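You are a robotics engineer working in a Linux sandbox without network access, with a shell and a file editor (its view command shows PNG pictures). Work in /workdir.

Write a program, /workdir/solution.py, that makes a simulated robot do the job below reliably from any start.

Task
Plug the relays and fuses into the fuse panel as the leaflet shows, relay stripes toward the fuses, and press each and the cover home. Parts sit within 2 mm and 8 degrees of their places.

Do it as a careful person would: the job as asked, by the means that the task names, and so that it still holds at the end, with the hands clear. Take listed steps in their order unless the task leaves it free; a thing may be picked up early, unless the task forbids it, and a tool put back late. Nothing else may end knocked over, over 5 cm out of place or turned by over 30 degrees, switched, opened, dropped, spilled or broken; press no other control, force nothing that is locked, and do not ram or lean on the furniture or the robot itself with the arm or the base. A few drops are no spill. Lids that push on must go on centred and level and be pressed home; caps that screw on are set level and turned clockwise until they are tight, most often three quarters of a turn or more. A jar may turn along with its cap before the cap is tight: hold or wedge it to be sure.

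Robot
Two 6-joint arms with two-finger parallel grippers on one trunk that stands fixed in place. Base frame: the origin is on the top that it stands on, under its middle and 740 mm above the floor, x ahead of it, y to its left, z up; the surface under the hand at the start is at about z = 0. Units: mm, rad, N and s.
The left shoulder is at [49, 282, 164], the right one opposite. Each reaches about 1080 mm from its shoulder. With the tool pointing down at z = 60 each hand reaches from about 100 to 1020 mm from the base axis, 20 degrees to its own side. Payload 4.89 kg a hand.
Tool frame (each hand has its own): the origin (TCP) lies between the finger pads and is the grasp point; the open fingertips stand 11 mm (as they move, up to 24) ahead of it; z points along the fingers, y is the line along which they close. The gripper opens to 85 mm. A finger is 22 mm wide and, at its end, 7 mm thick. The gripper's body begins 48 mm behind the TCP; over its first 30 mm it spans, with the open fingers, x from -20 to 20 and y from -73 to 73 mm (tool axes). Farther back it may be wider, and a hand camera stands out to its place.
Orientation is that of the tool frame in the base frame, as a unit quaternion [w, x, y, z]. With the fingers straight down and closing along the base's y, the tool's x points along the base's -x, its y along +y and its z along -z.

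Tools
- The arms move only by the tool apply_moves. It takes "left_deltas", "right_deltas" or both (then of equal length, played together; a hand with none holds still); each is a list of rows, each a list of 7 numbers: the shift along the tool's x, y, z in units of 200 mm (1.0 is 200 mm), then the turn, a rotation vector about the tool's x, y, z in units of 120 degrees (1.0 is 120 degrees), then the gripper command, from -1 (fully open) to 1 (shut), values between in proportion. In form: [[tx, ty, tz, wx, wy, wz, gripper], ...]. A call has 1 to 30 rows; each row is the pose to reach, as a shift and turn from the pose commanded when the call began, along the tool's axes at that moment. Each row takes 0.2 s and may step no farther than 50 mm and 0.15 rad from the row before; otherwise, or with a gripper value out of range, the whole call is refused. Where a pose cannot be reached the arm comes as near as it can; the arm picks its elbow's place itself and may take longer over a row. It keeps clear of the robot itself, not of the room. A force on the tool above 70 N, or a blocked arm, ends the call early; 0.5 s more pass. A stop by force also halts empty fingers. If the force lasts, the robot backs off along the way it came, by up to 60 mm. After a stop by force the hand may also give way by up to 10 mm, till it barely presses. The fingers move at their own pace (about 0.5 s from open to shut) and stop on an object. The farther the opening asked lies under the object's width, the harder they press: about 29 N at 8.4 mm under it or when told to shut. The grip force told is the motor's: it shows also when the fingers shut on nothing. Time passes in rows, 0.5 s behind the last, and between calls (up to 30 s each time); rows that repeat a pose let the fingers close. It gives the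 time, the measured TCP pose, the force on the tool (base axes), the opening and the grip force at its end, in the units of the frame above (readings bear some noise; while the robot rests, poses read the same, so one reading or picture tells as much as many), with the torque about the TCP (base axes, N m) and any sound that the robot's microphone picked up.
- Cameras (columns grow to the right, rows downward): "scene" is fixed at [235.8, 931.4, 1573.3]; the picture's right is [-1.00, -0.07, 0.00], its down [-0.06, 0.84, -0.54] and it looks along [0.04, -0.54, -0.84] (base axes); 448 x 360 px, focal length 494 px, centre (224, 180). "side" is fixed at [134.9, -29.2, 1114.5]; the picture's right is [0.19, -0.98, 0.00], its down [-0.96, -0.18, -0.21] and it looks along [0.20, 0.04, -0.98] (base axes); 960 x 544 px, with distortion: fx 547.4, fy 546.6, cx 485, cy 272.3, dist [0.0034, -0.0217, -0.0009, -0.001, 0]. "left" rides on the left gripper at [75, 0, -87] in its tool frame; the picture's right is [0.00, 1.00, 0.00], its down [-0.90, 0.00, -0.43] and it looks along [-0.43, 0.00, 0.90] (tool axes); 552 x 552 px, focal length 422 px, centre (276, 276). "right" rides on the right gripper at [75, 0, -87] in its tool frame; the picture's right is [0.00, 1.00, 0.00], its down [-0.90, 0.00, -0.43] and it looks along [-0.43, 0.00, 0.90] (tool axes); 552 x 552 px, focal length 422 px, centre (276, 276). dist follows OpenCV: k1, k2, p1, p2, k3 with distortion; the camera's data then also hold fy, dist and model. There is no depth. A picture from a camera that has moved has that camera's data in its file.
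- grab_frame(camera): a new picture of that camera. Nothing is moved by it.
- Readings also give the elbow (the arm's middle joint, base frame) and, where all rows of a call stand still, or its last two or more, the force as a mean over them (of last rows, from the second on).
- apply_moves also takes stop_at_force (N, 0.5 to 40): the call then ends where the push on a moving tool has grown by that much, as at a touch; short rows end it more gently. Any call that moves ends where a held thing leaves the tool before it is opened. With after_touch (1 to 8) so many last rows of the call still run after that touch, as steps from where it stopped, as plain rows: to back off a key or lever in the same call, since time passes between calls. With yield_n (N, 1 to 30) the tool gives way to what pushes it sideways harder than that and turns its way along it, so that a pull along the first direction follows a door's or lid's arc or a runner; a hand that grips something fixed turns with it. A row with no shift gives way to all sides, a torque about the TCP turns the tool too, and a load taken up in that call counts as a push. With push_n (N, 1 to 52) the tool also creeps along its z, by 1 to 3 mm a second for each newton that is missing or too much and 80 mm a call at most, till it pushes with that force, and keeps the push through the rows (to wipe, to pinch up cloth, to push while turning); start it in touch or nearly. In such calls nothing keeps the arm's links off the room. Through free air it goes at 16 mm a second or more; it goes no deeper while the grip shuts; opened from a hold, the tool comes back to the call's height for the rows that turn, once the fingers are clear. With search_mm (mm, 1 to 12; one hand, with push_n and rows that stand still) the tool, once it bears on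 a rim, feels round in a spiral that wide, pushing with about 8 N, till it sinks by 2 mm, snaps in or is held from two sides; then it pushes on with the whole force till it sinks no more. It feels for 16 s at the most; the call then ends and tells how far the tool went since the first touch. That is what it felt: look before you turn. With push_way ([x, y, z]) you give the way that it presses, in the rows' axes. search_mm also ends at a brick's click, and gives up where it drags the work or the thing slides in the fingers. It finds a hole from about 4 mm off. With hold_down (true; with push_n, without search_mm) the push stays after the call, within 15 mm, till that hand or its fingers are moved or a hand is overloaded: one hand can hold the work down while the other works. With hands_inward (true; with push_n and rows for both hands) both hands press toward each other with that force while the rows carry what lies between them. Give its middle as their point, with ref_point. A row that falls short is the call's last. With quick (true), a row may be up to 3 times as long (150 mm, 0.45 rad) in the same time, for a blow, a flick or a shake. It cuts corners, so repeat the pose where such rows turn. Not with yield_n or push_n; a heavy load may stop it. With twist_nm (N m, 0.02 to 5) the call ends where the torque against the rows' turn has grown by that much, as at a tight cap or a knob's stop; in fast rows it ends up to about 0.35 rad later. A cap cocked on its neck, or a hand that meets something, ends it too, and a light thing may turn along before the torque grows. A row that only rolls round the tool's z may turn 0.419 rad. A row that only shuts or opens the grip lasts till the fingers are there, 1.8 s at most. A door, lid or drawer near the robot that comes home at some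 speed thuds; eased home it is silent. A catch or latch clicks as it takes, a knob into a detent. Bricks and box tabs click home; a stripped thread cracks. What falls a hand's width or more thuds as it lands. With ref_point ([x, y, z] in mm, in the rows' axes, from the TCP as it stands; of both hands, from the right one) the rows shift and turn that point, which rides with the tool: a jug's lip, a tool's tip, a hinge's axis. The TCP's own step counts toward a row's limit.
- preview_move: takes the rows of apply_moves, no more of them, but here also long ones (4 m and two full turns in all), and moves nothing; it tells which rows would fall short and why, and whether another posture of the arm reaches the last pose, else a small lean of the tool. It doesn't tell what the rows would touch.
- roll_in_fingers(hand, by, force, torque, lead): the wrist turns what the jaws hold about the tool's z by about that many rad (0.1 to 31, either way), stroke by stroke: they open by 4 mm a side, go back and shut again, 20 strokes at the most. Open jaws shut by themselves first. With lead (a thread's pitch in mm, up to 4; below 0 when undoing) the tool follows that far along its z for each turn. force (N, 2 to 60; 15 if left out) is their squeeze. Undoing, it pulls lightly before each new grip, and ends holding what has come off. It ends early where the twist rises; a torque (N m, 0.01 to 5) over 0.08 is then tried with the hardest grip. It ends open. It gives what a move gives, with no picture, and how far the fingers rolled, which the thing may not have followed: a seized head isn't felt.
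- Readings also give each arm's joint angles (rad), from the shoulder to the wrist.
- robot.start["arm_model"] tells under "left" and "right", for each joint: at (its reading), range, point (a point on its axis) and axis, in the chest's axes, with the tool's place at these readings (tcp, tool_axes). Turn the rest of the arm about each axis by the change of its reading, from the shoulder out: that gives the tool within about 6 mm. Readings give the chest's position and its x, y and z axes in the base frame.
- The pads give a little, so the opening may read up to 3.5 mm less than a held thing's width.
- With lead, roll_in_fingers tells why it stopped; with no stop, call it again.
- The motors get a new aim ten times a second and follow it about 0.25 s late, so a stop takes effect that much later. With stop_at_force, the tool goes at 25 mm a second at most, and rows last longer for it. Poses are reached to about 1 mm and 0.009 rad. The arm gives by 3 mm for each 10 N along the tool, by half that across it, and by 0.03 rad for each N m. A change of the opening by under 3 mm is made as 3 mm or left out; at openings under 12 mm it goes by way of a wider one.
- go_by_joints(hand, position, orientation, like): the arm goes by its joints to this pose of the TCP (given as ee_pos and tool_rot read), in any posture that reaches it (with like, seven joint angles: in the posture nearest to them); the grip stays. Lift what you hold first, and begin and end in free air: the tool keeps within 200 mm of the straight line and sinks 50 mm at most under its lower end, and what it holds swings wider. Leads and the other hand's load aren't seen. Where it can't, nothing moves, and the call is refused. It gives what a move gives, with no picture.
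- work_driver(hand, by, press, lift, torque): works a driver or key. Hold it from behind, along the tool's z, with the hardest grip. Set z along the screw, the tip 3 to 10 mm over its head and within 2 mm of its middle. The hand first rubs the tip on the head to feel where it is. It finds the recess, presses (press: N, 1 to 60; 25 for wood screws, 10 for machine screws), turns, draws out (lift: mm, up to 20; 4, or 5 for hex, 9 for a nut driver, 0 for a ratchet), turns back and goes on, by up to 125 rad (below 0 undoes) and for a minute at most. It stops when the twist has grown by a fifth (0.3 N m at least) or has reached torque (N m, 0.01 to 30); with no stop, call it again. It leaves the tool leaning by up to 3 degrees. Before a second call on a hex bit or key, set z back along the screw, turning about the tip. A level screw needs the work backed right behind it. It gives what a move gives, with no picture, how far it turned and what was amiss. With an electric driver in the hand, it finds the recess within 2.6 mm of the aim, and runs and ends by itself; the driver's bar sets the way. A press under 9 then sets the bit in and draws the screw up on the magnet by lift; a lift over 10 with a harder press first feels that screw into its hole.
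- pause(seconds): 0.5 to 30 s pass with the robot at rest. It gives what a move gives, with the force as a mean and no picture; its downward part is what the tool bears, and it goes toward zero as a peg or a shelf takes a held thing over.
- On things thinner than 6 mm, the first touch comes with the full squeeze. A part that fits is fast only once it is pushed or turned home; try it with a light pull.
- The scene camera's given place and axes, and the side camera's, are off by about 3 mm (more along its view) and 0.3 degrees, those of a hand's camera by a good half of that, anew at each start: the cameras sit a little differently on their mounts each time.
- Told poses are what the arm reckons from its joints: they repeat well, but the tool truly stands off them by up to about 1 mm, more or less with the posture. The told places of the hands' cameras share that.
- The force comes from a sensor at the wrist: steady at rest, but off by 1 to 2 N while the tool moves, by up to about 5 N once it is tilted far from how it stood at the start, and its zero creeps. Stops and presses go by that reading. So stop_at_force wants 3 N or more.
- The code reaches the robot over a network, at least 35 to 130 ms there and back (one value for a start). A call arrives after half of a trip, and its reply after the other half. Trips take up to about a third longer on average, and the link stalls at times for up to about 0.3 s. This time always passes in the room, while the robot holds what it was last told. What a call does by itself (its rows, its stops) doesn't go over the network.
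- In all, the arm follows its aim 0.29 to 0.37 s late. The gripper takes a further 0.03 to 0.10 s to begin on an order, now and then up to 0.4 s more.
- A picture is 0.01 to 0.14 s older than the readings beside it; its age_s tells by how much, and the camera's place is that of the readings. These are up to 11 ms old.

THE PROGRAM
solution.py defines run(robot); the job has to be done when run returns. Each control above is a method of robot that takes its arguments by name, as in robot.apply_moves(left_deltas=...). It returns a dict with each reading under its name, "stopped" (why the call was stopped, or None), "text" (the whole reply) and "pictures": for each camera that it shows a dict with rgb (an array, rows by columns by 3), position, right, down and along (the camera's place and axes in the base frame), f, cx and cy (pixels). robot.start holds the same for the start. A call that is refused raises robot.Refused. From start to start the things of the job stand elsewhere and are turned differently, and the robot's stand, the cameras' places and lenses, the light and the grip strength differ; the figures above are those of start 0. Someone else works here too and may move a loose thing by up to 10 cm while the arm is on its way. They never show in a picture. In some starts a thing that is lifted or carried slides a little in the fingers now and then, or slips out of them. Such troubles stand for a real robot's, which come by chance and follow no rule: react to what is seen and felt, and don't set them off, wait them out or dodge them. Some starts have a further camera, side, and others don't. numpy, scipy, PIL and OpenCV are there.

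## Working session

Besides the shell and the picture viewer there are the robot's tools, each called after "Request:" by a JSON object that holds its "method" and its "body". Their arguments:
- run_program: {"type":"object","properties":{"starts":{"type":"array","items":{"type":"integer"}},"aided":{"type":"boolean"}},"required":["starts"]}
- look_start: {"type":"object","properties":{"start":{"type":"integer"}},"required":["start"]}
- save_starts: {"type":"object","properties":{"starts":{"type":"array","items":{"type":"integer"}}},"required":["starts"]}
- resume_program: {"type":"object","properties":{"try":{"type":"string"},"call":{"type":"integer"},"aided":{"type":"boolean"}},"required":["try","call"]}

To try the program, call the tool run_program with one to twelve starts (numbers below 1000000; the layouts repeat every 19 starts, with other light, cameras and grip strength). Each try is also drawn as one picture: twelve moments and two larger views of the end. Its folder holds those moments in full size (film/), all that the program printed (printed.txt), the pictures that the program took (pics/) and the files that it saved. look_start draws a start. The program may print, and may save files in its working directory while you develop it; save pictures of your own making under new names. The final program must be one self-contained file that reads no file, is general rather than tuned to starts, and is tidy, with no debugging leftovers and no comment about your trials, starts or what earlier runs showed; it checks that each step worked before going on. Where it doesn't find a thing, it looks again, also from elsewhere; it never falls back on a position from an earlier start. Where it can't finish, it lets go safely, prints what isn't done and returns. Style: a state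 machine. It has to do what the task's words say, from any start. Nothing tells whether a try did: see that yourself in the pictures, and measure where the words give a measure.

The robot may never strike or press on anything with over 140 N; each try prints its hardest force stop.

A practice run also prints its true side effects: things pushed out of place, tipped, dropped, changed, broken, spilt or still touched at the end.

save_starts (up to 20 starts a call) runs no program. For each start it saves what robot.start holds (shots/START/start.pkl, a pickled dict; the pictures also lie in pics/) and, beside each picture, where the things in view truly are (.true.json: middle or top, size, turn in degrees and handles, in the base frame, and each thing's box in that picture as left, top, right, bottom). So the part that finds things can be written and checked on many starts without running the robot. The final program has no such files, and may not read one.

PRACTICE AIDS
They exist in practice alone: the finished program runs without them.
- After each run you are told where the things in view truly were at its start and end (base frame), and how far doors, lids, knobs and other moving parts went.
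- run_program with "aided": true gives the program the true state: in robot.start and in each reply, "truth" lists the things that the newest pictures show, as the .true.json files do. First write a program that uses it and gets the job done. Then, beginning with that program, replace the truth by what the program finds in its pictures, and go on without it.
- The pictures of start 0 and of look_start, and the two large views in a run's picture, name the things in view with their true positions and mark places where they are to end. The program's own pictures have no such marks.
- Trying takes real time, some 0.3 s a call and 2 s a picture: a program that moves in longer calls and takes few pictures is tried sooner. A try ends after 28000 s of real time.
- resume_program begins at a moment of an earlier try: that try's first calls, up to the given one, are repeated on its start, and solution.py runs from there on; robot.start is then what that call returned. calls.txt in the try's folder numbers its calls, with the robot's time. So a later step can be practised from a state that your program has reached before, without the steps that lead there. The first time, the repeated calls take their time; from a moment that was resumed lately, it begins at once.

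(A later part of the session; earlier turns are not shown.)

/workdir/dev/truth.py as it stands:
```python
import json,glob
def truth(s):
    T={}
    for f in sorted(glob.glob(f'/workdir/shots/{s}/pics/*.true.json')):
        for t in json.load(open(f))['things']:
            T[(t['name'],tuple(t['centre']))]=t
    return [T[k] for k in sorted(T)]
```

```bash
cd /workdir; cat src/c_body.py src/d_arm.py
```

```text
# --------------------------------------------------------------------------------------
# The robot's body: kinematics and room to move
# --------------------------------------------------------------------------------------

UPPER_ARM, FOREARM, WRIST_SIDEWAYS, WRIST_AHEAD, WRIST_TO_TCP = 425.0, 392.2, 133.3, 99.7, 242.0
FINGERS_DOWN = np.diag([-1.0, 1.0, -1.0, 1.0])
CAMERA_PITCH = 25.5 * DEG
CAMERA_ON_TOOL = shift((75, 0, -87)) @ turn(Y, -CAMERA_PITCH) @ turn(Z, 90 * DEG)
WIDE_OPEN = 85.0
PAD_HALF_WIDTH = 11.0
# Distance behind the fingertip, and the finger's thickness and half width there.
FINGER_PROFILE = [(0, 7.5, 11), (3, 8.5, 11), (6, 10, 11), (12, 12.5, 11), (19, 15, 11),
                  (26, 18.5, 11), (36, 25, 14), (47, 33, 19)]
POST = [Box.spanning((-46, -46, 0), (46, 46, 100)), Box.spanning((-95, -34, 70), (92, 34, 125)),
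        Box.spanning((-500, -25, 100), (25, 25, 1200))]
# Joint angles that keep an idle arm high and its shoulder turned one of three ways.
PARKINGS = [np.array([swing, -0.15, 1.2, 1.05, math.pi / 2, 0.0]) for swing in (-0.6, -1.4, 0.15)]
READY = np.array([0.0, -0.1, 1.8, 1.7, math.pi / 2, 0.0])


def fingertip(gap):
    """How far the fingertips stand ahead of the TCP at this opening."""
    return math.sqrt(57.5 ** 2 - (gap / 2 - 5.7) ** 2) - 33.7


def finger_points(gap):
    rows = [(across * half, side * (gap / 2 + depth), fingertip(gap) - back)
            for back, thickness, half in FINGER_PROFILE for depth in (0, thickness)
            for across in (-1, -0.5, 0, 0.5, 1) for side in (-1, 1)
            if (back < 10 or across in (-1, 0, 1)) and (depth or back < 40)]
    return np.array(rows)


def hand_spheres(gap):
    """The gripper behind its fingers as spheres (x, y, z, radius) in the tool's frame."""
    rows = [(0, y, -62, 22) for y in (-54, -27, 0, 27, 54)]
    rows += [(0, side * (gap / 2 + 15), -40, 19) for side in (-1, 1)]
    rows += [(0, 0, z, 40) for z in (-100, -125, -150)]
    rows += [(50, 0, -112, 18)] + [(x, y, -98, 21) for x in (72, 90) for y in (-10, 10)]
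    rows += [(-45, y, z, 13) for y in (-10, 10) for z in (-88, -108)]
    return np.array(rows, float)


def sphere_gaps(a, b):
    """The least gap between two sets of spheres, for each entry of the stack."""
    centres = length(a[..., :, None, :3] - b[..., None, :, :3])
    return (centres - a[..., :, None, 3] - b[..., None, :, 3]).min(axis=(-2, -1))


class Chain:
    """The six joints of one arm."""

    def __init__(self, name, start):
        model = start["arm_model"][name]
        self.side = 1.0 if name == "left" else -1.0
        self.base = np.array(start["chest position"]) + model["point"][0]
        self.limits = np.delete(np.array(model["range"]), 2, axis=0)

    def links(self, q):
        """The elbow, the wrist's root, the sideways axis, the wrist's axis and the tool's pose."""
        swing = turn(Z, -self.side * q[..., 0])
        ahead, sideways = swing[..., :3, 0], -self.side * swing[..., :3, 1]
        slopes = np.cumsum(q[..., 1:3], axis=-1)[..., None]
        limbs = np.sin(slopes) * ahead[..., None, :] + np.cos(slopes) * Z
        elbow = self.base + UPPER_ARM * limbs[..., 0, :]
        root = elbow + FOREARM * limbs[..., 1, :]
        wrist = swing @ turn(Y, q[..., 1] + q[..., 2] - q[..., 3])
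        tool = (wrist @ turn(X, self.side * (q[..., 4] - math.pi / 2))
                @ turn(Z, self.side * q[..., 5]) @ FINGERS_DOWN)
        tool[..., :3, 3] = (root + WRIST_SIDEWAYS * sideways + WRIST_AHEAD * wrist[..., :3, 0]
                            + WRIST_TO_TCP * tool[..., :3, 2])
        return elbow, root, sideways, wrist[..., :3, 0], tool

    def tool(self, q):
        return self.links(q)[-1]

    def solve(self, tool):
        """Joint angles for tool poses, and whether each is within comfortable reach."""
        along = tool[..., :3, 2]
        centre = origin_of(tool) - WRIST_TO_TCP * along - self.base
        radius = length(centre[..., :2])
        yaw = heading(centre) + self.side * np.arcsin(np.minimum(WRIST_SIDEWAYS / radius, 1))
        swing = turn(Z, yaw)
        ahead, left = swing[..., :3, 0], swing[..., :3, 1]
        axis = unit(np.cross(along, left))
        pitch = np.arctan2(-axis[..., 2], dot(axis, ahead))
        root = centre - WRIST_AHEAD * axis
        out, up = dot(root, ahead), root[..., 2]
        cosine = (out ** 2 + up ** 2 - UPPER_ARM ** 2 - FOREARM ** 2) / (2 * UPPER_ARM * FOREARM)
        bend = np.arccos(np.clip(cosine, -1, 1))
        lean = np.arctan2(out, up) - np.arctan2(FOREARM * np.sin(bend), UPPER_ARM + FOREARM * np.cos(bend))
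        tip = np.arccos(np.clip(-self.side * dot(along, left), -1, 1))
        rest = inverse(swing @ turn(Y, pitch) @ turn(X, self.side * (tip - math.pi / 2))) @ tool @ FINGERS_DOWN
        q = np.stack([-self.side * yaw, lean, bend, lean + bend - pitch, tip,
                      self.side * heading(rest[..., :3, 0])], axis=-1)
        inside = (q > self.limits[:, 0] + 0.06) & (q < self.limits[:, 1] - 0.06)
        return q, inside.all(axis=-1) & (radius > 175) & (bend > 0.35) & (np.sin(tip) > 0.3)

    def foot(self):
        return np.array([(*self.base[:2], z, r) for z, r in ((20, 78), (100, 63), (180, 63))])

    def spheres(self, q, gap):
        """The shoulder with the upper arm, the forearm, the wrist and the hand, as spheres."""
        elbow, root, sideways, axis, tool = self.links(q)
        base = np.broadcast_to(self.base, elbow.shape)
        corner = root + WRIST_SIDEWAYS * sideways
        centre, along = corner + WRIST_AHEAD * axis, tool[..., :3, 2]

        def rod(start, end, count, radius):
            centres = np.moveaxis(np.linspace(start, end, count), 0, -2)
            return np.concatenate([centres, np.full(centres.shape[:-1] + (1,), radius)], axis=-1)

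        upper = [rod(base + 90 * sideways, base + 155 * sideways, 2, 64),
                 rod(base + 138 * sideways, elbow + 138 * sideways, 8, 57)]
        fore = [rod(elbow + 15 * sideways, elbow + 155 * sideways, 3, 64), rod(elbow, root, 8, 46)]
        wrist = [rod(root - 10 * sideways, corner, 4, 44), rod(corner + 50 * axis, centre, 2, 44),
                 rod(centre - 20 * along, centre + 70 * along, 3, 44)]
        hand = hand_spheres(gap)
        radii = np.broadcast_to(hand[:, 3:], elbow.shape[:-1] + hand[:, 3:].shape)
        hand = [placed(tool, hand[:, :3]), radii]
        return [np.concatenate(group, axis=-2) for group in (upper, fore, wrist)] + [np.concatenate(hand, -1)]

    def whole(self, q, gap):
        """All that moves, fingers included, as one set of spheres."""
        tool = self.tool(q)
        tips = placed(tool, grid([0], (-gap / 2 - 8, gap / 2 + 8), (-15, 10)))
        tips = np.concatenate([tips, np.full(tips.shape[:-1] + (1,), 18.0)], axis=-1)
        return np.concatenate(self.spheres(q, gap) + [tips], axis=-2)


@dataclass
class Room:
    """What an arm has to keep clear of."""
    boxes: list
    spheres: np.ndarray

    HAND_MARGIN, ARM_MARGIN, SELF_MARGIN = 2.0, 10.0, 15.0

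    def clearance(self, chain, tools, gap, load=None, on_table=False):
        """The room to spare at each tool pose, far below zero where it is out of reach.

        The load is given as points in the tool's frame. With on_table, the fingers and the
        load may come right down to the table.
        """
        q, reached = chain.solve(tools)
        spare = np.full(reached.shape, -1000.0)
        if not reached.any():
            return spare
        q, tools = q[reached], tools[reached]
        upper, fore, wrist, hand = chain.spheres(q, gap)
        fine = finger_points(gap) if load is None else np.vstack([finger_points(gap), load])
        points = placed(tools, fine)
        arm = np.concatenate([upper, fore, wrist], axis=-2)
        lowest = points[..., 2].min(axis=-1)
        least = np.where(lowest > -0.5, 100.0, lowest) if on_table else lowest
        for spheres, margin in ((hand, self.HAND_MARGIN), (arm, self.ARM_MARGIN)):
            least = np.minimum(least, (spheres[..., 2] - spheres[..., 3]).min(axis=-1) - margin)
        reach = length(fine).max()
        for box in self.boxes:
            distance = box.distance(origin_of(tools))
            near = distance < reach + 40
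            if near.any():
                least[near] = np.minimum(least[near], box.distance(points[near]).min(axis=-1))
            for spheres, margin, extent in ((hand, self.HAND_MARGIN, 230), (arm, self.ARM_MARGIN, 2000)):
                near = (distance < extent) & ((spheres[..., 2] - spheres[..., 3]).min(axis=-1)
                                              < box.corners()[:, 2].max() + 40)
                if near.any():
                    gaps = box.distance(spheres[near, :, :3]) - spheres[near, :, 3]
                    least[near] = np.minimum(least[near], gaps.min(axis=-1) - margin)
        tips = np.concatenate([points[:, ::7], np.zeros(points[:, ::7].shape[:-1] + (1,))], axis=-1)
        grip = np.concatenate([hand, tips], axis=-2)
        ends = np.concatenate([grip, wrist], axis=-2)
        for a, b in ((ends, upper), (ends, chain.foot()), (grip, fore),
                     (np.concatenate([grip, arm], axis=-2), self.spheres)):
            least = np.minimum(least, sphere_gaps(a, b) - self.SELF_MARGIN)
        spare[reached] = least
        return spare

    def passable(self, chain, path, gap, load, margin):
        q = chain.solve(path)[0]
        return (np.abs(np.diff(q, axis=0)).max() < 0.4
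                and self.clearance(chain, path, gap, load).min() >= margin)

    def route(self, chain, start, goal, gap, load=None):
        """A dense path of tool poses from start to goal that stays as low as it can, or None."""
        ends = self.clearance(chain, np.array([start, goal]), gap, load)
        margin = min(12.0, ends.min() - 1.0)
        if ends[1] < 0:
            return None
        detours = [[]] + [[chain.tool(q)] for q in [READY] + PARKINGS]
        for detour, lift, straight in itertools.product(detours, (0, 20, 45, 80, 140, 220), (True, False)):
            stops = [start, raised(start, lift), *detour, raised(goal, lift), goal]
            path = np.concatenate([sweep(chain, a, b, straight) for a, b in zip(stops, stops[1:])])
            if self.passable(chain, path, gap, load, margin):
                return path
        return None


def sweep(chain, start, goal, straight):
    """Poses that turn as the joints would, along a line or along the joints' own arc."""
    ends = chain.solve(np.array([start, goal]))[0]
    count = 2 + int(max(apart(start, goal)[0] / 12, np.abs(ends[1] - ends[0]).sum() / 0.05))
    poses = chain.tool(np.linspace(*ends, count))
    line = np.linspace(origin_of(start), origin_of(goal), count)
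    kept = slice(0, 3) if straight else slice(2, 3)
    poses[:, kept, 3] = line[:, kept]
    poses[0], poses[-1] = start, goal
    return poses


def view_poses(target, distance, tilts, bearings):
    """Tool poses whose camera looks at the target, tilted from straight down toward a bearing."""
    tilt, bearing = grid(tilts, bearings).T
    tools = turn(Z, bearing) @ turn(Y, CAMERA_PITCH - tilt) @ FINGERS_DOWN
    cameras = tools @ CAMERA_ON_TOOL
    return shift(target - distance * cameras[:, :3, 2] - origin_of(cameras)) @ tools


# --------------------------------------------------------------------------------------
# Driving one arm
# --------------------------------------------------------------------------------------

class Arm:
    """Turns tool poses into rows of apply_moves and keeps the newest readings."""

    MAX_ROWS, ROW_LENGTH, ROW_TURN = 30, 42.0, 0.125

    def __init__(self, robot, name):
        self.robot, self.name = robot, name
        self.chain = Chain(name, robot.start)
        self.reply = robot.start
        self.aim = self.pose
        self.opening = WIDE_OPEN
        self.camera_error = np.zeros(6)

    @property
    def pose(self):
        w, x, y, z = self.reply[self.name + "_tool_rot"]
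        return pose_of(Rotation.from_quat([x, y, z, w]).as_matrix(), self.reply[self.name + "_ee_pos"])

    @property
    def joints(self):
        return np.delete(self.reply[self.name + "_joint angles"], 2)

    @property
    def gap(self):
        return self.reply[self.name + "_finger_gap"]

    @property
    def force(self):
        return np.array(self.reply[self.name + "_force"])

    def heard(self, *sounds):
        return any(line.startswith("heard") and sound in line
                   for line in self.reply["text"].splitlines() for sound in sounds)

    def send(self, poses, **options):
        """One call through these poses. Tells whether it ran to its end."""
        steps = inverse(self.aim) @ np.array(poses)
        grip = np.full((len(steps), 1), 1 - 2 * self.opening / WIDE_OPEN)
        rows = np.hstack([origin_of(steps) / 200, turn_vector(steps) / (120 * DEG), grip])
        self.reply = self.robot.apply_moves(**{self.name + "_deltas": rows.tolist()}, **options)
        ended = not self.reply["stopped"]
        distance, angle = apart(poses[-1], self.pose)
        # The commanded pose is not told: track it, and draw it toward the readings.
        trusted = ended and "push_n" not in options and distance < 1.6 and angle < 0.02
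        self.aim = between(poses[-1], self.pose, 0.3 if trusted else 1.0)
        return ended

    def follow(self, path):
        """Runs along a dense path in as few rows as the limits allow."""
        rows, last = [], self.aim
        for here, ahead in zip(path, [*path[1:], None]):
            if ahead is None:
                rows += [here, here]
                break
            distance, angle = apart(last, ahead)
            corner = apart(here, ahead)[0] < 1e-6 < apart(last, here)[0]
            if corner or distance > self.ROW_LENGTH or angle > self.ROW_TURN:
                rows += [here] * (2 if corner else 1)
                last = here
        while rows:
            batch, rows = rows[:self.MAX_ROWS - 2], rows[self.MAX_ROWS - 2:]
            if not self.send([between(self.aim, batch[0], 0.5), *batch, batch[-1]]):
                return False
        return apart(path[-1], self.pose)[0] < 8

    def line(self, goal, step=25.0, rest=1, **options):
        """Goes straight to a pose nearby, in rows of about that length."""
        distance, angle = apart(self.aim, goal)
        count = min(max(1, math.ceil(max(distance / step, angle / 0.1))), self.MAX_ROWS - rest)
        return self.send(between(self.aim, goal, [*np.arange(1, count + 1) / count] + [1] * rest), **options)

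    def settle(self, goal, point=(0.0, 0.0, 0.0), within=0.45):
        """Corrects the landing until a point that rides with the tool is where it is meant to be."""
        def miss():
            return placed(goal, np.array([point]))[0] - placed(self.pose, np.array([point]))[0]

        for _ in range(5):
            if length(miss() * (1, 1, 0.4)) < within:
                break
            if not self.line(shift(0.8 * miss()) @ self.aim):
                return False
        return True

    def grip(self, opening):
        self.opening = opening
        self.send([self.aim] * 3)
```

```bash
cd /workdir; cat src/e_picture.py src/f_fit.py src/g_find.py
```

```text
# --------------------------------------------------------------------------------------
# Pictures
# --------------------------------------------------------------------------------------

# Each tone is a line through the plane of log(red / green) and log(blue / green), both taken
# relative to the table's, with a tolerance and a range of log brightness. Glare moves a colour
# along its line toward grey.
TONES = {
    "blue": ([(-0.15, 0.42), (-0.3, 0.57), (-0.65, 0.79), (-1.0, 0.9)], 0.05, (-9, 9)),
    "green": ([(-0.2, -0.02), (-0.5, -0.22), (-0.9, -0.47), (-1.5, -0.7)], 0.02, (-9, 9)),
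    "yellow": ([(0.03, -0.2), (0.07, -0.5), (0.12, -2.0)], 0.015, (-9, 9)),
    "orange": ([(0.19, -0.02), (0.38, -0.27), (0.5, -0.7), (0.62, -1.7)], 0.015, (-9, 9)),
    "red": ([(0.3, 0.13), (0.8, 0.09), (1.6, -0.06)], 0.02, (-9, 9)),
    "black": ([(-0.025, 0.11), (-0.035, 0.16)], 0.03, (-9, -0.5)),
    "white": ([(-0.03, 0.08), (-0.04, 0.11)], 0.022, (-0.45, 9)),
    "metal": ([(-0.04, 0.11), (-0.07, 0.19)], 0.03, (-0.7, 9)),
    "wood": ([(0.12, -0.11), (0.22, -0.33), (0.3, -0.5)], 0.015, (-9, 9)),
    "grey": ([(-0.04, 0.14), (-0.08, 0.22)], 0.035, (-1.2, 9)),
    "smoke": ([(-0.02, -0.005), (-0.05, 0.04)], 0.025, (-1.3, 9)),
    "table": ([(-0.012, 0.018), (0.035, -0.05)], 0.025, (-0.9, 9)),
}
FAR = 5000.0


def ramp(value, start, end):
    return np.clip((value - start) / (end - start), 0, 1)


def log_colours(rgb):
    """The two log colour ratios and the log brightness of each pixel."""
    logs = np.log(cv2.GaussianBlur(rgb.astype(np.float32), (0, 0), 0.9) + 8)
    return logs[..., ::2] - logs[..., 1:2], logs.mean(axis=-1)


def table_colour(shots):
    """The colour ratios and the brightness of the table as one camera shows it."""
    samples = np.vstack([np.dstack(log_colours(shot["rgb"]))[:330:6, ::6].reshape(-1, 3) for shot in shots])
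    samples = samples[(length(samples[:, :2] - (0.05, -0.12)) < 0.22) & (samples[:, 2] > 4.0)]
    colour = np.median(samples, axis=0)
    for radius in (0.12, 0.08, 0.05, 0.04, 0.03):
        colour = np.median(samples[length(samples[:, :2] - colour[:2]) < radius], axis=0)
    return colour


def entry_depth(box, eye, rays):
    """How far along each ray a box begins, FAR where the ray misses it."""
    start = (eye - origin_of(box.pose)) @ box.pose[:3, :3]
    way = rays @ box.pose[:3, :3]
    way = np.where(np.abs(way) < 1e-9, 1e-9, way)
    near, far = (-box.half * np.sign(way) - start) / way, (box.half * np.sign(way) - start) / way
    near, far = near.max(axis=-1), far.min(axis=-1)
    return np.where((near < far) & (near > 0), near, FAR)


def blocked(eyes, points, spheres):
    """For each eye (n, 3) and point (m, 3): whether one of that eye's spheres is in between."""
    rays = points - eyes[:, None]
    ranges = length(rays)
    centres = spheres[..., :3] - eyes[:, None]
    depth = (rays / ranges[..., None]) @ np.swapaxes(centres, -1, -2)
    tangent = (dot(centres, centres) - spheres[..., 3] ** 2)[:, None]
    return ((depth > 0) & (depth < ranges[..., None]) & (tangent > 0) & (depth ** 2 > tangent)).any(axis=-1)


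def in_frame(cameras, points):
    """Whether points lie in the part of a hand camera's picture that the open fingers leave free."""
    local = placed(inverse(cameras), points)
    u, v = np.moveaxis(local[..., :2] / np.maximum(local[..., 2:], 1.0), -1, 0)
    return (np.abs(u) < 0.6) & (v > -0.6) & ((v < 0.13) | (np.abs(u) < 0.26) & (v < 0.5))


def sample(image, pixels, border=0.0):
    """The image's values at pixel positions (n, m, 2)."""
    return cv2.remap(image, (pixels - 0.5).astype(np.float32), None, cv2.INTER_LINEAR,
                     borderMode=cv2.BORDER_CONSTANT, borderValue=border)


class Picture:
    """A hand camera's picture, with what the robot and known things hide in it."""

    def __init__(self, shot, colour, camera_error, gap, robot_spheres):
        self.rgb, self.focal, self.centre = shot["rgb"], shot["f"], np.array([shot["cx"], shot["cy"]])
        axes = Rotation.from_matrix(np.array([shot["right"], shot["down"], shot["along"]]).T).as_matrix()
        self.told = pose_of(axes, shot["position"])
        self.camera = nudged(self.told, camera_error)
        self.chroma, self.light = log_colours(self.rgb)
        self.chroma -= colour[:2]
        table = length(self.chroma) < 0.04
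        self.light -= np.median(self.light[table]) if table.mean() > 0.08 else colour[2]
        self.layers = {}
        self.robot_depth = self.depth = self.draw_robot(gap, robot_spheres)
        self.hide([])

    @property
    def eye(self):
        return origin_of(self.camera)

    def pixels(self, local):
        return self.centre + self.focal * local[..., :2] / np.maximum(local[..., 2:], 1.0)

    def project(self, points):
        local = placed(inverse(self.camera), points)
        return self.pixels(local), local[..., 2]

    def draw_robot(self, gap, spheres):
        depth = np.full(self.light.shape, FAR, np.float32)
        centres, depths = self.project(spheres[:, :3])
        for index in np.argsort(-depths):
            radius, distance = spheres[index, 3], depths[index]
            if distance > 1.2 * radius:
                size = self.focal * radius / math.sqrt(distance ** 2 - radius ** 2)
                cv2.circle(depth, np.int32(centres[index]), int(size), float(distance - radius / 2), -1)
        for side in (-1, 1):
            finger = np.vstack([finger_points(gap), grid((-20, 20), (side * gap / 2, side * 75), (-35, -60))])
            finger = placed(inverse(CAMERA_ON_TOOL), finger[finger[:, 1] * side > 0])
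            hull = cv2.convexHull(np.int32(self.pixels(finger)))
            cv2.fillConvexPoly(depth, hull, 0.0)
            cv2.polylines(depth, [hull], True, 0.0, 7)
        depth[-22:] = 0
        return depth

    def hide(self, things):
        """Notes how far one can see at each pixel, with these things in the way."""
        self.depth = self.robot_depth.copy()
        size = np.array(self.light.shape[::-1])
        for box in POST + [box for thing in things for box in thing.boxes()]:
            corners, depths = self.project(box.corners())
            if depths.max() < 1:
                continue
            low, high = (corners.min(axis=0), corners.max(axis=0) + 1) if depths.min() > 1 else (0 * size, size)
            (left, top), (right, bottom) = np.clip([low, high], 0, size).astype(int)
            if right > left + 2 and bottom > top + 2:
                pixels = np.dstack(np.meshgrid(np.arange(left + 1, right, 2), np.arange(top + 1, bottom, 2)))
                rays = np.dstack([(pixels - self.centre) / self.focal, np.ones(pixels.shape[:2])])
                depth = entry_depth(box, self.eye, rays @ self.camera[:3, :3].T).astype(np.float32)
                window = self.depth[top:bottom, left:right]
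                np.minimum(window, cv2.resize(depth, window.shape[::-1], interpolation=cv2.INTER_NEAREST), window)

    def shows(self, points, slack=4.0):
        """Whether each of the points (n, m, 3) is in plain view."""
        pixels, depths = self.project(points)
        return sample(self.depth, pixels) > np.maximum(depths - slack, 1.0)

    def tone(self, name):
        """How well each pixel matches a tone, from 0 to 1."""
        if name not in self.layers:
            line, tolerance, (darkest, brightest) = TONES[name]
            line = np.array(line, np.float32)
            chroma = cv2.GaussianBlur(self.chroma, (0, 0), 1.5) if name in ("white", "smoke") else self.chroma
            u, v = cv2.split(chroma)
            miss = np.inf
            for start, way in zip(line, np.diff(line, axis=0)):
                share = np.clip(((u - start[0]) * way[0] + (v - start[1]) * way[1]) / (way @ way), 0, 1)
                nearest = start[0] + share * way[0], start[1] + share * way[1]
                spread = tolerance + 0.1 * cv2.magnitude(*nearest)
                miss = np.minimum(miss, cv2.magnitude(u - nearest[0], v - nearest[1]) / spread)
            self.layers[name] = (np.exp(-0.25 * miss ** 2 - 0.04 * miss ** 4)
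                                 * ramp(self.light, darkest - 0.2, darkest + 0.1)
                                 * ramp(self.light, brightest + 0.25, brightest - 0.1)).astype(np.float32)
            if name == "smoke":
                self.layers[name] *= ramp(self.table_light() - self.light, 0.08, 0.3)
        return self.layers[name]

    def table_light(self):
        """The brightness of the bare table around each pixel."""
        bare = cv2.erode(np.where(self.tone("table") > 0.6, self.light, -0.5), np.ones((5, 5), np.uint8))
        return cv2.blur(cv2.dilate(bare, np.ones((71, 71), np.uint8)), (41, 41))

    def edges(self):
        """The structure tensor, scaled so that every clear edge answers with about 1."""
        if "edges" not in self.layers:
            channels = np.dstack([self.light, 0.8 * self.chroma])
            du, dv = (cv2.Sobel(channels, cv2.CV_32F, *order, scale=0.125) for order in ((1, 0), (0, 1)))
            tensor = np.dstack([dot(du, du), dot(du, dv), dot(dv, dv)])
            strongest = cv2.dilate(np.sqrt(tensor[..., 0] + tensor[..., 2]), np.ones((5, 5), np.uint8))
            self.layers["edges"] = tensor / (cv2.blur(strongest, (3, 3))[..., None] + 0.02) ** 2
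        return self.layers["edges"]


# --------------------------------------------------------------------------------------
# Fitting the things' shapes to pictures
# --------------------------------------------------------------------------------------

PIN_PLACES = [(8.4, 0), (-7.7, 0), (0, 8.4), (0, -8.4)]
# The middle and the half sizes of each slot in the panel's top.
SLOTS = np.array([(FUSE_ROW + x, home_on_panel("fuse", n)[1, 3], 5.3, 1.8) for n in range(8) for x in (-8.2, 8.2)]
                 + [(RELAY_ROW + x, home_on_panel("relay", n)[1, 3] + y, *((1.6, 4.35) if x > 0 else (4.35, 1.6)))
                    for n in range(5) for x, y in PIN_PLACES])


class Figure:
    """What a thing looks like: a box of one tone, and marks of other tones on or near it."""

    def __init__(self, box, tone=None, marks=(), spacing=5.0, fringe=1.6):
        self.box, self.tone, self.marks, self.fringe = box, tone, marks, fringe
        counts = np.clip(np.round(2 * box.half / spacing), 2, 9).astype(int)
        steps = [((np.arange(n) + 0.5) * 2 / n - 1) for n in counts]
        faces, edges = [], []
        for axis, sign in itertools.product(range(3), (-1, 1)):
            spots = grid(*[[sign] if other == axis else steps[other][::2] - steps[other][::2].mean()
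                           for other in range(3)])
            area = np.prod(np.delete(box.half, axis)) / len(spots)
            faces += [(*spot * box.half, *sign * area * np.eye(3)[axis]) for spot in spots]
        for axis, first, second in itertools.product(range(3), (-1, 1), (-1, 1)):
            along, a, b = np.roll(np.eye(3), -axis, axis=0)
            edges += [(*(step * along + first * a + second * b) * box.half,
                       *along * box.half[axis] / counts[axis], *first * a, *second * b) for step in steps[axis]]
        self.face_points, self.face_areas = np.hsplit(np.array(faces), 2)
        self.edge_points, self.edge_steps, *self.edge_normals = np.hsplit(np.array(edges), 4)

    def agreement(self, picture, poses, colour):
        """How well the thing at each pose explains a picture, from 0 to about 0.9."""
        local = inverse(picture.camera) @ poses @ self.box.pose
        eye = origin_of(inverse(local))[:, None]
        body = picture.tone(self.tone or colour)

        def mean(values, weights, pixels, points):
            seen = sample(picture.depth, pixels) > np.maximum(points[..., 2] - 4, 1)
            values = np.where(seen, values, 0.4)
            return (np.sum(values * weights, axis=1) + 0.4e-3) / (np.sum(weights, axis=1) + 1e-3)

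        points = placed(local, self.face_points)
        pixels = picture.pixels(points)
        facing = np.maximum(dot(unit(eye - self.face_points), self.face_areas), 0)
        fill = mean(sample(body, pixels), facing, pixels, points)

        points = placed(local, self.edge_points)
        pixels = picture.pixels(points)
        step = picture.pixels(placed(local, self.edge_points + self.edge_steps)) - pixels
        extent, normal = length(step), unit(step[..., ::-1] * (1, -1))
        normal *= np.sign(dot(normal, pixels - picture.pixels(origin_of(local))[:, None]))[..., None]
        first, second = (dot(eye - self.edge_points, normals) > 0 for normals in self.edge_normals)
        reach = normal * (self.fringe * picture.focal / np.maximum(points[..., 2:], 1.0))
        outline = mean(sample(body, pixels - reach) - sample(body, pixels + reach),
                       extent * (first ^ second), pixels, points)
        tensor = sample(picture.edges(), pixels)
        across = dot(tensor, np.dstack([normal[..., 0] ** 2, 2 * normal.prod(axis=-1), normal[..., 1] ** 2]))
        edges = mean(np.sqrt(np.maximum(across, 0)), extent * ((first ^ second) + 0.4 * (first & second)),
                     pixels, points)

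        marks = []
        for tone, spots in self.marks:
            spots = placed(inverse(self.box.pose), spots)
            way = eye - spots
            way = np.where(np.abs(way) < 1e-6, 1e-6, way)
            near, far = ((sign * np.sign(way) * self.box.half - spots) / way for sign in (-1, 1))
            behind = (near.max(axis=-1) < far.min(axis=-1)) & (far.min(axis=-1) > 0)
            points = placed(local, spots)
            pixels = picture.pixels(points)
            marks.append(mean(np.where(behind, 0.5, sample(picture.tone(tone), pixels)),
                              np.where(behind, 0.3, 1.0), pixels, points))
        return 0.22 * fill + 0.28 * outline + 0.3 * edges + 0.2 * (np.mean(marks, axis=0) if marks else edges)


FIGURES = {
    "fuse": Figure(Box.spanning((-13.7, -4, -22), (13.7, 4, 0)), spacing=4.0, marks=[
        ("metal", grid((-10.2, -6.2, 6.2, 10.2), [0], (-24.5, -27.5, -30.5)))]),
    "relay": Figure(Box.spanning((-13.8, -13.8, -27), (13.8, 13.8, 0)), marks=[
        ("metal", np.array([(x, y, z) for x, y in PIN_PLACES for z in (-30.5, -33.5, -36.5)])),
        ("black", np.array([(*point, -26.6) for a in (-9, 0, 9) for b in (-14.2, 14.2)
                            for point in ((a, b), (b, a))]))]),
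    "cover": Figure(SHAPES["cover"][0], "smoke", spacing=12.0, fringe=3.0),
    "panel": Figure(SHAPES["panel"][0], "grey", spacing=12.0, fringe=3.0, marks=[
        ("black", np.c_[SLOTS[:, :2], np.full(len(SLOTS), 0.1)]),
        ("white", grid((7.5, 14.5), (np.arange(5) - 2) * RELAY_PITCH, [0.1]))]),
    "relay block": Figure(SHAPES["relay block"][0], "wood", spacing=12.0, fringe=3.0),
    "fuse block": Figure(SHAPES["fuse block"][0], "wood", spacing=12.0, fringe=3.0),
    "leaflet": Figure(LEAFLET_BOARD, "white", spacing=20.0, fringe=5.0),
}
RANDOM = np.random.default_rng(0)


class Fitter:
    """Searches for the pose of one thing that agrees best with some pictures."""

    def __init__(self, kind, colour, pictures):
        self.figure, self.colour, self.pictures = FIGURES[kind], colour, pictures
        self.pivot = origin_of(self.figure.box.pose)

    def score(self, poses):
        chunks = np.array_split(poses, 1 + len(poses) // 1500)
        return np.concatenate([np.mean([self.figure.agreement(picture, chunk, self.colour)
                                        for picture in self.pictures], axis=0) for chunk in chunks])

    def best(self, poses, count):
        return poses[np.argsort(-self.score(poses))[:count]]

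    def climb(self, poses, spread, rounds=9, brood=40, axes=np.eye(3)):
        """Improves each pose by ever smaller random shifts and turns; returns the best and its score.

        The spread gives the first size of the three shifts and the three turns along the axes.
        """
        def varied(twists):
            middles = placed(poses, self.pivot[None])
            return (shift(middles + twists[..., :3] @ axes.T) @ turn(twists[..., 3:] @ axes.T)
                    @ shift(-middles) @ poses[:, None])

        for number, scale in enumerate(np.geomspace(1, 0.08, rounds)):
            twists = RANDOM.normal(size=(len(poses), brood // 2, 6)) * scale * np.array(spread)
            twists = np.concatenate([twists, -twists], axis=1)
            scores = self.score(varied(twists).reshape(-1, 4, 4)).reshape(len(poses), -1)
            weights = np.exp(-np.argsort(np.argsort(-scores)) / (0.06 * brood))[..., None]
            poses = varied(np.sum(twists * weights, axis=1, keepdims=True) / weights.sum(axis=1, keepdims=True))[:, 0]
            if number >= 2:
                poses = self.best(poses, (len(poses) + 1) // 2)
        scores = self.score(poses)
        return poses[scores.argmax()], scores.max()


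# --------------------------------------------------------------------------------------
# Finding things
# --------------------------------------------------------------------------------------

ON_THE_LEVEL = np.array([1.0, 1.0, 0.0, 0.0, 0.0, 1.0])
# A part at rest: how it is turned, and how high the middle of its body is above the support.
LYING = {"fuse": (turn(X, 88 * DEG), 4.2), "relay": (turn(X, 90 * DEG), 14.0)}
STANDING = {"fuse": [(turn(Y, 90 * DEG), 14.2), (turn(X, 180 * DEG), 11.0)],
            "relay": [(turn(X, 180 * DEG), 13.5), (np.eye(4), 25.1)]}


class Plan:
    """The table from above, put together from pictures."""

    CELL = 3.0
    POINTS = np.dstack(np.meshgrid(np.arange(-170, 860, CELL), np.arange(-780, 780, CELL), indexing="ij"))

    def __init__(self, pictures):
        self.pictures, self.lookups = pictures, {}

    def tone(self, name, height):
        """The mean of a tone at that height over the pictures that show each cell."""
        if height not in self.lookups:
            points = np.dstack([self.POINTS, np.full(self.POINTS.shape[:2], height)])
            self.lookups[height] = [(picture.project(points)[0].astype(np.float32), picture.shows(points))
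                                    for picture in self.pictures]
        total, count = np.zeros((2,) + self.POINTS.shape[:2], np.float32)
        for picture, (pixels, shown) in zip(self.pictures, self.lookups[height]):
            total += shown * sample(picture.tone(name), pixels)
            count += shown
        return total / (count + 0.05)

    def table(self):
        """The corners of the rectangle that the table's colour fills."""
        bare = cv2.morphologyEx(np.uint8(self.tone("table", 0) > 0.5), cv2.MORPH_OPEN, np.ones((7, 7), np.uint8))
        labels, count = ndimage.label(cv2.morphologyEx(bare, cv2.MORPH_CLOSE, np.ones((21, 21), np.uint8)))
        largest = 1 + np.argmax(ndimage.sum(bare, labels, np.arange(1, count + 1)))
        return cv2.boxPoints(cv2.minAreaRect(self.POINTS[labels == largest].astype(np.float32)))

    def spots(self, name, height, half, count, table):
        """Places (x, y, yaw) on the table where a patch of that tone and size stands out most."""
        tone = self.tone(name, height)
        tone *= cv2.fillConvexPoly(np.zeros_like(tone), np.int32((table - self.POINTS[0, 0])[:, ::-1] / self.CELL), 1.0)
        size = int((math.hypot(*half) + 15) / self.CELL)
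        offsets = np.dstack(np.mgrid[-size:size + 1, -size:size + 1]) * self.CELL
        yaws = np.arange(0, 180, 180 if half[0] == half[1] else 5) * DEG
        answers = []
        for yaw in yaws:
            excess = (np.abs(offsets @ turn(Z, yaw)[:2, :2]) - half).max(axis=-1)
            inside, ring = excess < 0, (excess > 5) & (excess < 14)
            answers.append(cv2.filter2D(tone, -1, np.float32(inside / inside.sum() - 0.8 * ring / ring.sum())))
        answer, yaw = np.max(answers, axis=0), yaws[np.argmax(answers, axis=0)]
        found = []
        while len(found) < count and answer.max() > 0.08:
            cell = np.unravel_index(answer.argmax(), answer.shape)
            found.append((*self.POINTS[cell], yaw[cell]))
            answer[length(self.POINTS - self.POINTS[cell]) < 2.2 * min(half)] = 0
        return found


def showing(pictures, point, radius, count):
    """The pictures that show the surroundings of a point best."""
    points = (point + radius * grid((-1, 0, 1), (-1, 0, 1), [0]))[None]
    shares = np.array([picture.shows(points, radius).mean() for picture in pictures])
    merits = shares - np.array([length(picture.eye - point) for picture in pictures]) / 1500
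    return [pictures[index] for index in np.argsort(-merits)[:count] if shares[index] > 0.4 * shares.max() > 0]


def find_leaflet(pictures):
    fitter = Fitter("leaflet", "", pictures)
    seeds = fitter.best(upright(*grid(np.arange(440, 800, 20), np.arange(-300, 301, 30), [0]).T), 6)
    pose = fitter.climb(seeds, ON_THE_LEVEL * (15, 15, 0, 0, 0, 0.05), brood=24)[0]
    return Thing("leaflet", pose)


def find_large(kind, plan, table):
    """Candidates for the panel, a block or the cover, each with its score."""
    figure, found = FIGURES[kind], []
    top = PANEL_TOP if kind == "panel" else 0.0
    for x, y, yaw in plan.spots(figure.tone, 20, figure.box.half[:2], 5 if kind == "cover" else 2, table):
        pictures = showing(plan.pictures, np.array([x, y, 20]), 50, 4)
        if pictures:
            seeds = upright(x, y, yaw + np.array([0, 0, math.pi, math.pi]), top)
            pose, score = Fitter(kind, "", pictures).climb(seeds, ON_THE_LEVEL * (4, 4, 0, 0, 0, 0.04), rounds=11)
            found.append((score, Thing(kind, pose)))
    return found


def resting(kind, attitude, centre, floor=0.0, reach=4.0):
    """Poses of a part that rests in this attitude near a place."""
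    tilt, height = attitude
    x, y, yaw = grid((-reach, 0, reach), (-reach, 0, reach), np.arange(0, 360, 15) * DEG).T
    return upright(centre[0] + x, centre[1] + y, yaw, floor + height) @ tilt @ inverse(FIGURES[kind].box.pose)


def centre_of(thing):
    """The middle of a thing's body."""
    return origin_of(thing.pose @ FIGURES[thing.kind].box.pose)


def fit_resting(fitter, kind, attitude, centre, floor=0.0):
    seeds = fitter.best(resting(kind, attitude, centre, floor), 5)
    return fitter.climb(seeds, ON_THE_LEVEL * (2, 2, 0, 0, 0, 0.1), brood=24)


def fit_tumbled(fitter, centre):
    """Fits a part in any attitude and at any height, on the first picture's ray through a point."""
    count = 2400
    way = fitter.pictures[0].eye - centre
    centres = centre + way * ((RANDOM.uniform(4, 62, count) - centre[2]) / way[2])[:, None]
    seeds = (pose_of(Rotation.random(count, RANDOM).as_matrix(), centres + RANDOM.normal(0, 2.5, (count, 3)))
             @ shift(-fitter.pivot))
    pose = fitter.climb(fitter.best(seeds, 24), (3, 3, 4, 0.25, 0.25, 0.25), rounds=12)[0]
    # A body looks much the same when turned by quarters; the pins tell which way it is.
    quarters = pose_of(Rotation.create_group("O").as_matrix())
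    seeds = pose @ shift(fitter.pivot) @ quarters @ shift(-fitter.pivot)
    return fitter.climb(fitter.best(seeds, 8), (1.5, 1.5, 2, 0.1, 0.1, 0.1), rounds=12)


def floor_under(point, things):
    """The height of the flat top that lies under a point."""
    tops = [box.corners()[:, 2].max() for thing in things if thing.kind not in (*LYING, "leaflet")
            for box in thing.boxes()[:1] if box.distance(np.array([*point[:2], box.pose[2, 3]])) < 0]
    return max(tops, default=0.0)


def find_parts(colour, plan, table, things):
    """Candidates for the parts of one colour, each with its score."""
    found = []
    for kind in sorted({kind for kind, shade, _ in STEPS if shade == colour}):
        for height in (8, 32) if kind == "fuse" else (22, 48):
            for x, y, _ in plan.spots(colour, height, (11, 11), 5, table):
                centre = np.array([x, y, height])
                floor = floor_under(centre, things)
                pictures = showing(plan.pictures, centre, 12, 3)
                if pictures and (floor > 0) == (height > 30):
                    pose, score = fit_resting(Fitter(kind, colour, pictures), kind, LYING[kind], centre, floor)
                    found.append((score, Thing(kind, pose, colour)))
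    return found


def choose(candidates, names, least):
    """The best candidates that fill the list of names, no two of them in one place."""
    chosen, names = [], list(names)
    for score, thing in sorted(candidates, key=lambda candidate: -candidate[0]):
        if (score > least and thing.name in names
                and all(length(centre_of(thing) - centre_of(other))[()] > 21 for other in chosen)):
            chosen.append(thing)
            names.remove(thing.name)
    return chosen
```

```bash
cd /workdir; cat dev/lib.py dev/truthworld.py dev/collect.py dev/evalsurvey.py build.sh
```

```text
import glob,sys,pickle,json,time
for _f in sorted(glob.glob('/workdir/src/[a-z]_*.py')): exec(compile(open(_f).read(),_f,'exec'))
sys.path.insert(0,'/workdir/dev')
from truth import truth
from mont import mont
np.set_printoptions(precision=2,suppress=True,linewidth=200)
def start_of(s): return pickle.load(open(f'/workdir/shots/{s}/start.pkl','rb'))
exec(open('/workdir/dev/truthworld.py').read())
def dataset(s):
    f=sorted(glob.glob(f'/workdir/runs/*_start{s}/data.pkl'))[-1]
    D=pickle.load(open(f,'rb'))
    for l in D['log']: l['pic']['rgb']=cv2.imdecode(l['pic'].pop('png'),1)
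    D['truth']=[t for t in D['truth'] if t['name'].split()[-1] in('fuse','relay','cover','block','leaflet')]
    return D
def scatter(sets,xr,yr,size=560):
    im=np.full((size,size,3),255,np.uint8)
    f=lambda x,y:(int((x-xr[0])/(xr[1]-xr[0])*size),int((yr[1]-y)/(yr[1]-yr[0])*size))
    st=0.1 if xr[1]-xr[0]<1.3 else 0.5
    for v in np.arange(-5,5,st):
        cv2.line(im,f(v,yr[0]),f(v,yr[1]),(225,)*3); cv2.line(im,f(xr[0],v),f(xr[1],v),(225,)*3)
        cv2.putText(im,'%.1f'%v,(f(v,0)[0],size-4),0,0.4,(0,0,0)); cv2.putText(im,'%.1f'%v,(2,f(0,v)[1]),0,0.4,(0,0,0))
    for c,P in sets:
        for x,y in P: cv2.circle(im,f(x,y),1,c,-1)
    return im
def load(s):
    D=dataset(s); ch={h:Chain(h,D['start']) for h in('left','right')}
    col={h:table_colour([l['pic'] for l in D['log'] if l['cam']==h and l['tag']=='survey']) for h in ch}
    def pic(i):
        l=D['log'][i]; h=l['cam']; o='left' if h=='right' else 'right'
        sp=np.vstack([ch[h].foot(),ch[o].foot(),ch[o].whole(l['q'][o],l['gap'][o]),*ch[h].spheres(l['q'][h],85)[:2]])
        return Picture(l['pic'],col[h],np.zeros(6),l['gap'][h],sp)
    D['pic']=pic; return D
def draw(im,p,boxes,c=(0,255,0),k=1,off=(0,0)):
    for b in boxes:
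        uv,d=p.project(b.corners()); uv=((uv-off)*k-0.5)*16
        for i,j in itertools.combinations(range(8),2):
            if np.abs(CORNERS[i]-CORNERS[j]).sum()==2 and min(d[i],d[j])>5: cv2.line(im,np.int32(uv[i]),np.int32(uv[j]),c,1,cv2.LINE_AA,4)
    return im
def thing_of(t):
    n=t['name']; c=np.array(t['centre'],float); yaw=t['yaw']*DEG; tilt=t['tilt']*DEG
    if n=='fuse cover': return Thing('cover',upright(c[0],c[1],yaw+90*DEG,t['foot_top_z'][0]))
    if n in('leaflet','relay block','fuse block'): return Thing(n,upright(c[0],c[1],yaw+90*DEG))
    col,kind=n.split()
    d=np.array([math.cos(yaw),math.sin(yaw),0])
    if kind=='fuse':
        z=-d*math.sin(tilt)+Z*math.cos(tilt); x=np.cross(Z,d); c[2]=sum(t['foot_top_z'])/2 if t['tilt']!=88 else 3.9
        return Thing(kind,frame(x,z,c+16.5*z),col)
    z=d*math.sin(tilt)+Z*math.cos(tilt); x=-np.cross(Z,d)
    if t['tilt']==90: c[2]=14.15
    return Thing(kind,frame(x,z,c+19.3*z),col)
import pickle
exec(open('/workdir/dev/truthworld.py').read()) if False else None
TABLE_CELLS = grid(np.arange(-60, 720, 40), np.arange(-620, 661, 40), [10])
class Collector:
    def __init__(s,robot):
        s.robot=robot; s.arms=[Arm(robot,n) for n in('left','right')]; s.log=[]; s.T={}
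        s.note(robot.start)
        s.boxes=[Box.spanning((400,-350,0),(900,400,275)),Box.spanning((-100,-700,0),(900,700,50))]
        s.rng=np.random.default_rng(int(robot.start['left_ee_pos'][0]*10))
    def note(s,r):
        for t in r.get('truth',[]): s.T[(t['name'],tuple(t['centre']))]=t
    def other(s,a): return s.arms[1-s.arms.index(a)]
    def room(s,a,q=None):
        o=s.other(a); q=o.joints if q is None else q
        return Room(POST+s.boxes,np.vstack([o.chain.foot(),o.chain.whole(q,o.opening)]))
    def go(s,a,goal):
        t=time.time()
        path=s.room(a).route(a.chain,a.aim,goal,a.opening)
        if path is None: print('no route',a.name,origin_of(goal).round()); return False
        t1=time.time(); ok=a.follow(path)
        if not ok or apart(goal,a.pose)[0]>3: print('follow',ok,a.name,origin_of(goal).round(),apart(goal,a.pose),a.reply['stopped'])
        s.tp+=t1-t
        return ok
    def snap(s,a,tag):
        r=s.robot.grab_frame(camera=a.name); s.note(r); p=dict(r['pictures'][a.name])
        p['png']=cv2.imencode('.png',p.pop('rgb'))[1]
        s.log.append(dict(tag=tag,cam=a.name,pic=p,truth=r.get('truth'),q={b.name:b.joints for b in s.arms},gap={b.name:b.gap for b in s.arms},pose=a.pose))
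    def sight(s,a,tools,points):
        q=a.chain.solve(tools)[0]; cams=tools@CAMERA_ON_TOOL
        own=np.concatenate(a.chain.spheres(q,85)[:3],axis=-2)
        fixed=np.vstack([a.chain.foot(),s.room(a).spheres,[(0,0,40,50),(40,0,100,50),(-20,0,110,45)]])
        sp=np.concatenate([own,np.broadcast_to(fixed,(len(q),)+fixed.shape)],axis=1)
        return in_frame(cams,points)&~np.concatenate([blocked(origin_of(cams)[i:i+20],points,sp[i:i+20]) for i in range(0,len(q),20)])
    def survey(s):
        seen=np.zeros(len(TABLE_CELLS))
        for a in s.arms:
            o=s.other(a); s.go(o,o.chain.tool(PARKINGS[0]))
            tools=np.concatenate([view_poses(t,430,[0,22*DEG],np.arange(8)*45*DEG) for t in grid((80,230,380,530),a.chain.side*np.array([0,160,320,480]),[0])])
            tools=tools[s.room(a).clearance(a.chain,tools,85)>10]
            vis=s.sight(a,tools,TABLE_CELLS)&(a.chain.side*TABLE_CELLS[:,1]>-60)
            q=a.chain.solve(tools)[0]
            for k in range(7):
                worth=np.array([1,0.4,0.1])[np.minimum(seen,2).astype(int)]*np.where((np.abs(TABLE_CELLS[:,1])<480)&(TABLE_CELLS[:,0]<600),1,0.35)
                gain=vis@worth; sc=gain/(3+np.abs(q-a.joints).max(1)); i=sc.argmax()
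                if gain[i]<6: break
                if s.go(a,tools[i]): s.snap(a,'survey'); seen+=vis[i]
                vis[i]=False
            print(a.name,'views',k,'of',len(tools),'unseen',(seen==0).sum())
    def view(s,a,target,dist,tilts,bearings,tag):
        tools=view_poses(target,dist,tilts,bearings)
        tools=tools[s.room(a).clearance(a.chain,tools,85)>8]
        if len(tools): tools=tools[s.sight(a,tools,target+grid((-25,25),(-25,25),[0])).all(1)]
        if not len(tools): return False
        q=a.chain.solve(tools)[0]; i=np.abs(q-a.joints).max(1).argmin()
        if s.go(a,tools[i]): s.snap(a,tag); return True
    def run(s):
        s.tp=0; t0=time.time()
        for a in s.arms: a.line(raised(a.aim,max(0,380-a.aim[2,3])+10))
        s.survey(); print('survey real',time.time()-t0,'sim',a.reply['time'])
        things=[thing_of(t) for t in s.T.values()]
        s.boxes=[Box.spanning((-100,-700,0),(900,700,45))]+[b for t in things if t.kind=='leaflet' for b in t.boxes()]
        blk=[t for t in things if 'block' in t.kind]; lf=[t for t in things if t.kind=='leaflet'][0]
        pc=np.array([lf.pose[0,3]-320,np.mean([t.pose[1,3] for t in blk]),26]) 
        todo=[t for t in things if t.kind in('fuse','relay','cover')]
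        allb=np.arange(16)*22.5*DEG
        for a in (s.arms[1],s.arms[0],s.arms[1]):
            o=s.other(a); s.go(o,o.chain.tool(PARKINGS[1]))
            first=not any(l['tag']=='panel' and l['cam']==a.name for l in s.log)
            if first:
                for dy,b,tl in((0,0,10),(70,90,25),(-70,-90,25),(0,180,25)):
                    s.view(a,pc+(0,dy,0),230,[tl*DEG],(b+np.array([-30,0,30]))*DEG,'panel')
            for t in sorted(todo,key=lambda t:heading(t.middle()-a.chain.base)):
                m=t.middle()
                if first and a.name=='right' and m[1]>0: continue
                d=260 if t.kind=='cover' else 180
                if not (s.view(a,m,d,[10*DEG,25*DEG],allb,'near '+t.name) or s.view(a,m,d+60,[20*DEG,35*DEG,50*DEG],allb,'near '+t.name)): continue
                todo.remove(t)
                if t.kind=='fuse': b=heading(a.aim[:3,1])+np.array([0,180])*DEG
                elif t.kind=='relay': b=np.array([heading(-t.pose[:3,2])])
                else: b=heading(t.pose[:3,0])+np.array([0,180])*DEG
                s.view(a,m,d,[42*DEG],np.concatenate([b,b+0.5,b-0.5]),'oblique '+t.name)
        print('left over',[t.name for t in todo],'real',time.time()-t0,'plan',s.tp,'sim',a.reply['time'],'pics',len(s.log))
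        pickle.dump(dict(log=s.log,truth=list(s.T.values()),start={k:v for k,v in s.robot.start.items() if k!='pictures'}),open('data.pkl','wb'))
import time
def run(robot): Collector(robot).run()
exec(open('/workdir/dev/lib.py').read())
def survey(D,verbose=False):
    P=[D['pic'](i) for i,l in enumerate(D['log']) if l['tag']=='survey']
    t0=time.time()
    things=[find_leaflet(P)]; t1=time.time()
    for p in P: p.hide(things)
    plan=Plan(P); table=plan.table()
    c=find_large('panel',plan,table); things+=choose(c,['panel'],0); allc=list(c)
    c=find_large('relay block',plan,table)+find_large('fuse block',plan,table); things+=choose(c,['relay block','fuse block'],0); allc+=c
    for p in P: p.hide(things)
    plan=Plan(P)
    c=find_large('cover',plan,table); things+=choose(c,['cover'],0); allc+=c; t2=time.time()
    c=[x for col in sorted({s[1] for s in STEPS}) for x in find_parts(col,plan,table,things)]; allc+=c
    things+=choose(c,[f'{b} {a}' for a,b,_ in STEPS],0)
    return things,allc,table,(t1-t0,t2-t1,time.time()-t2)
if __name__=='__main__':
  for s in eval(sys.argv[1]):
    D=load(s); things,allc,table,ts=survey(D)
    T=[thing_of(t) for t in D['truth']]; out=[]
    sc={id(t):a for a,t in allc}
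    for t in things:
        m=[u for u in T if u.name==t.name]
        if not m: out.append(f"{t.name} {origin_of(t.pose)[:2].round()} {heading(t.pose[:3,0])/DEG:.1f} {sc[id(t)]:.2f}"); continue
        u=min(m,key=lambda u:length(centre_of(u)-centre_of(t))); e=length(centre_of(u)-centre_of(t))
        a=np.arccos(np.clip(u.pose[:3,2]@t.pose[:3,2] if t.kind in LYING else abs(u.pose[:3,0]@t.pose[:3,0]),-1,1))/DEG
        if e>3.5 or a>(8 if t.kind in LYING else 2) or sc.get(id(t),1)<0.55: out.append(f"{t.name} e{e:.0f} a{a:.0f} s{sc.get(id(t),1):.2f}")
    fp=[(round(a,2),t.name) for a,t in sorted(allc,key=lambda c:-c[0]) if t.kind!='panel' and 'block' not in t.kind and all(length(centre_of(u)-centre_of(t))>22 for u in T)][:2]
    print(s,len(things),table.min(0).round(),table.max(0).round(),np.round(ts,1),out,'FP',[(float(a),b) for a,b in fp],flush=True)
    pickle.dump(things,open(f'/workdir/work/things{s}.pkl','wb'))
#!/bin/bash
# usage: build.sh [extra dev files]  -> solution.py
cd /workdir
cat src/[a-z]_*.py "$@" > solution.py
python3 -c "import ast;ast.parse(open('/workdir/solution.py').read())"
```

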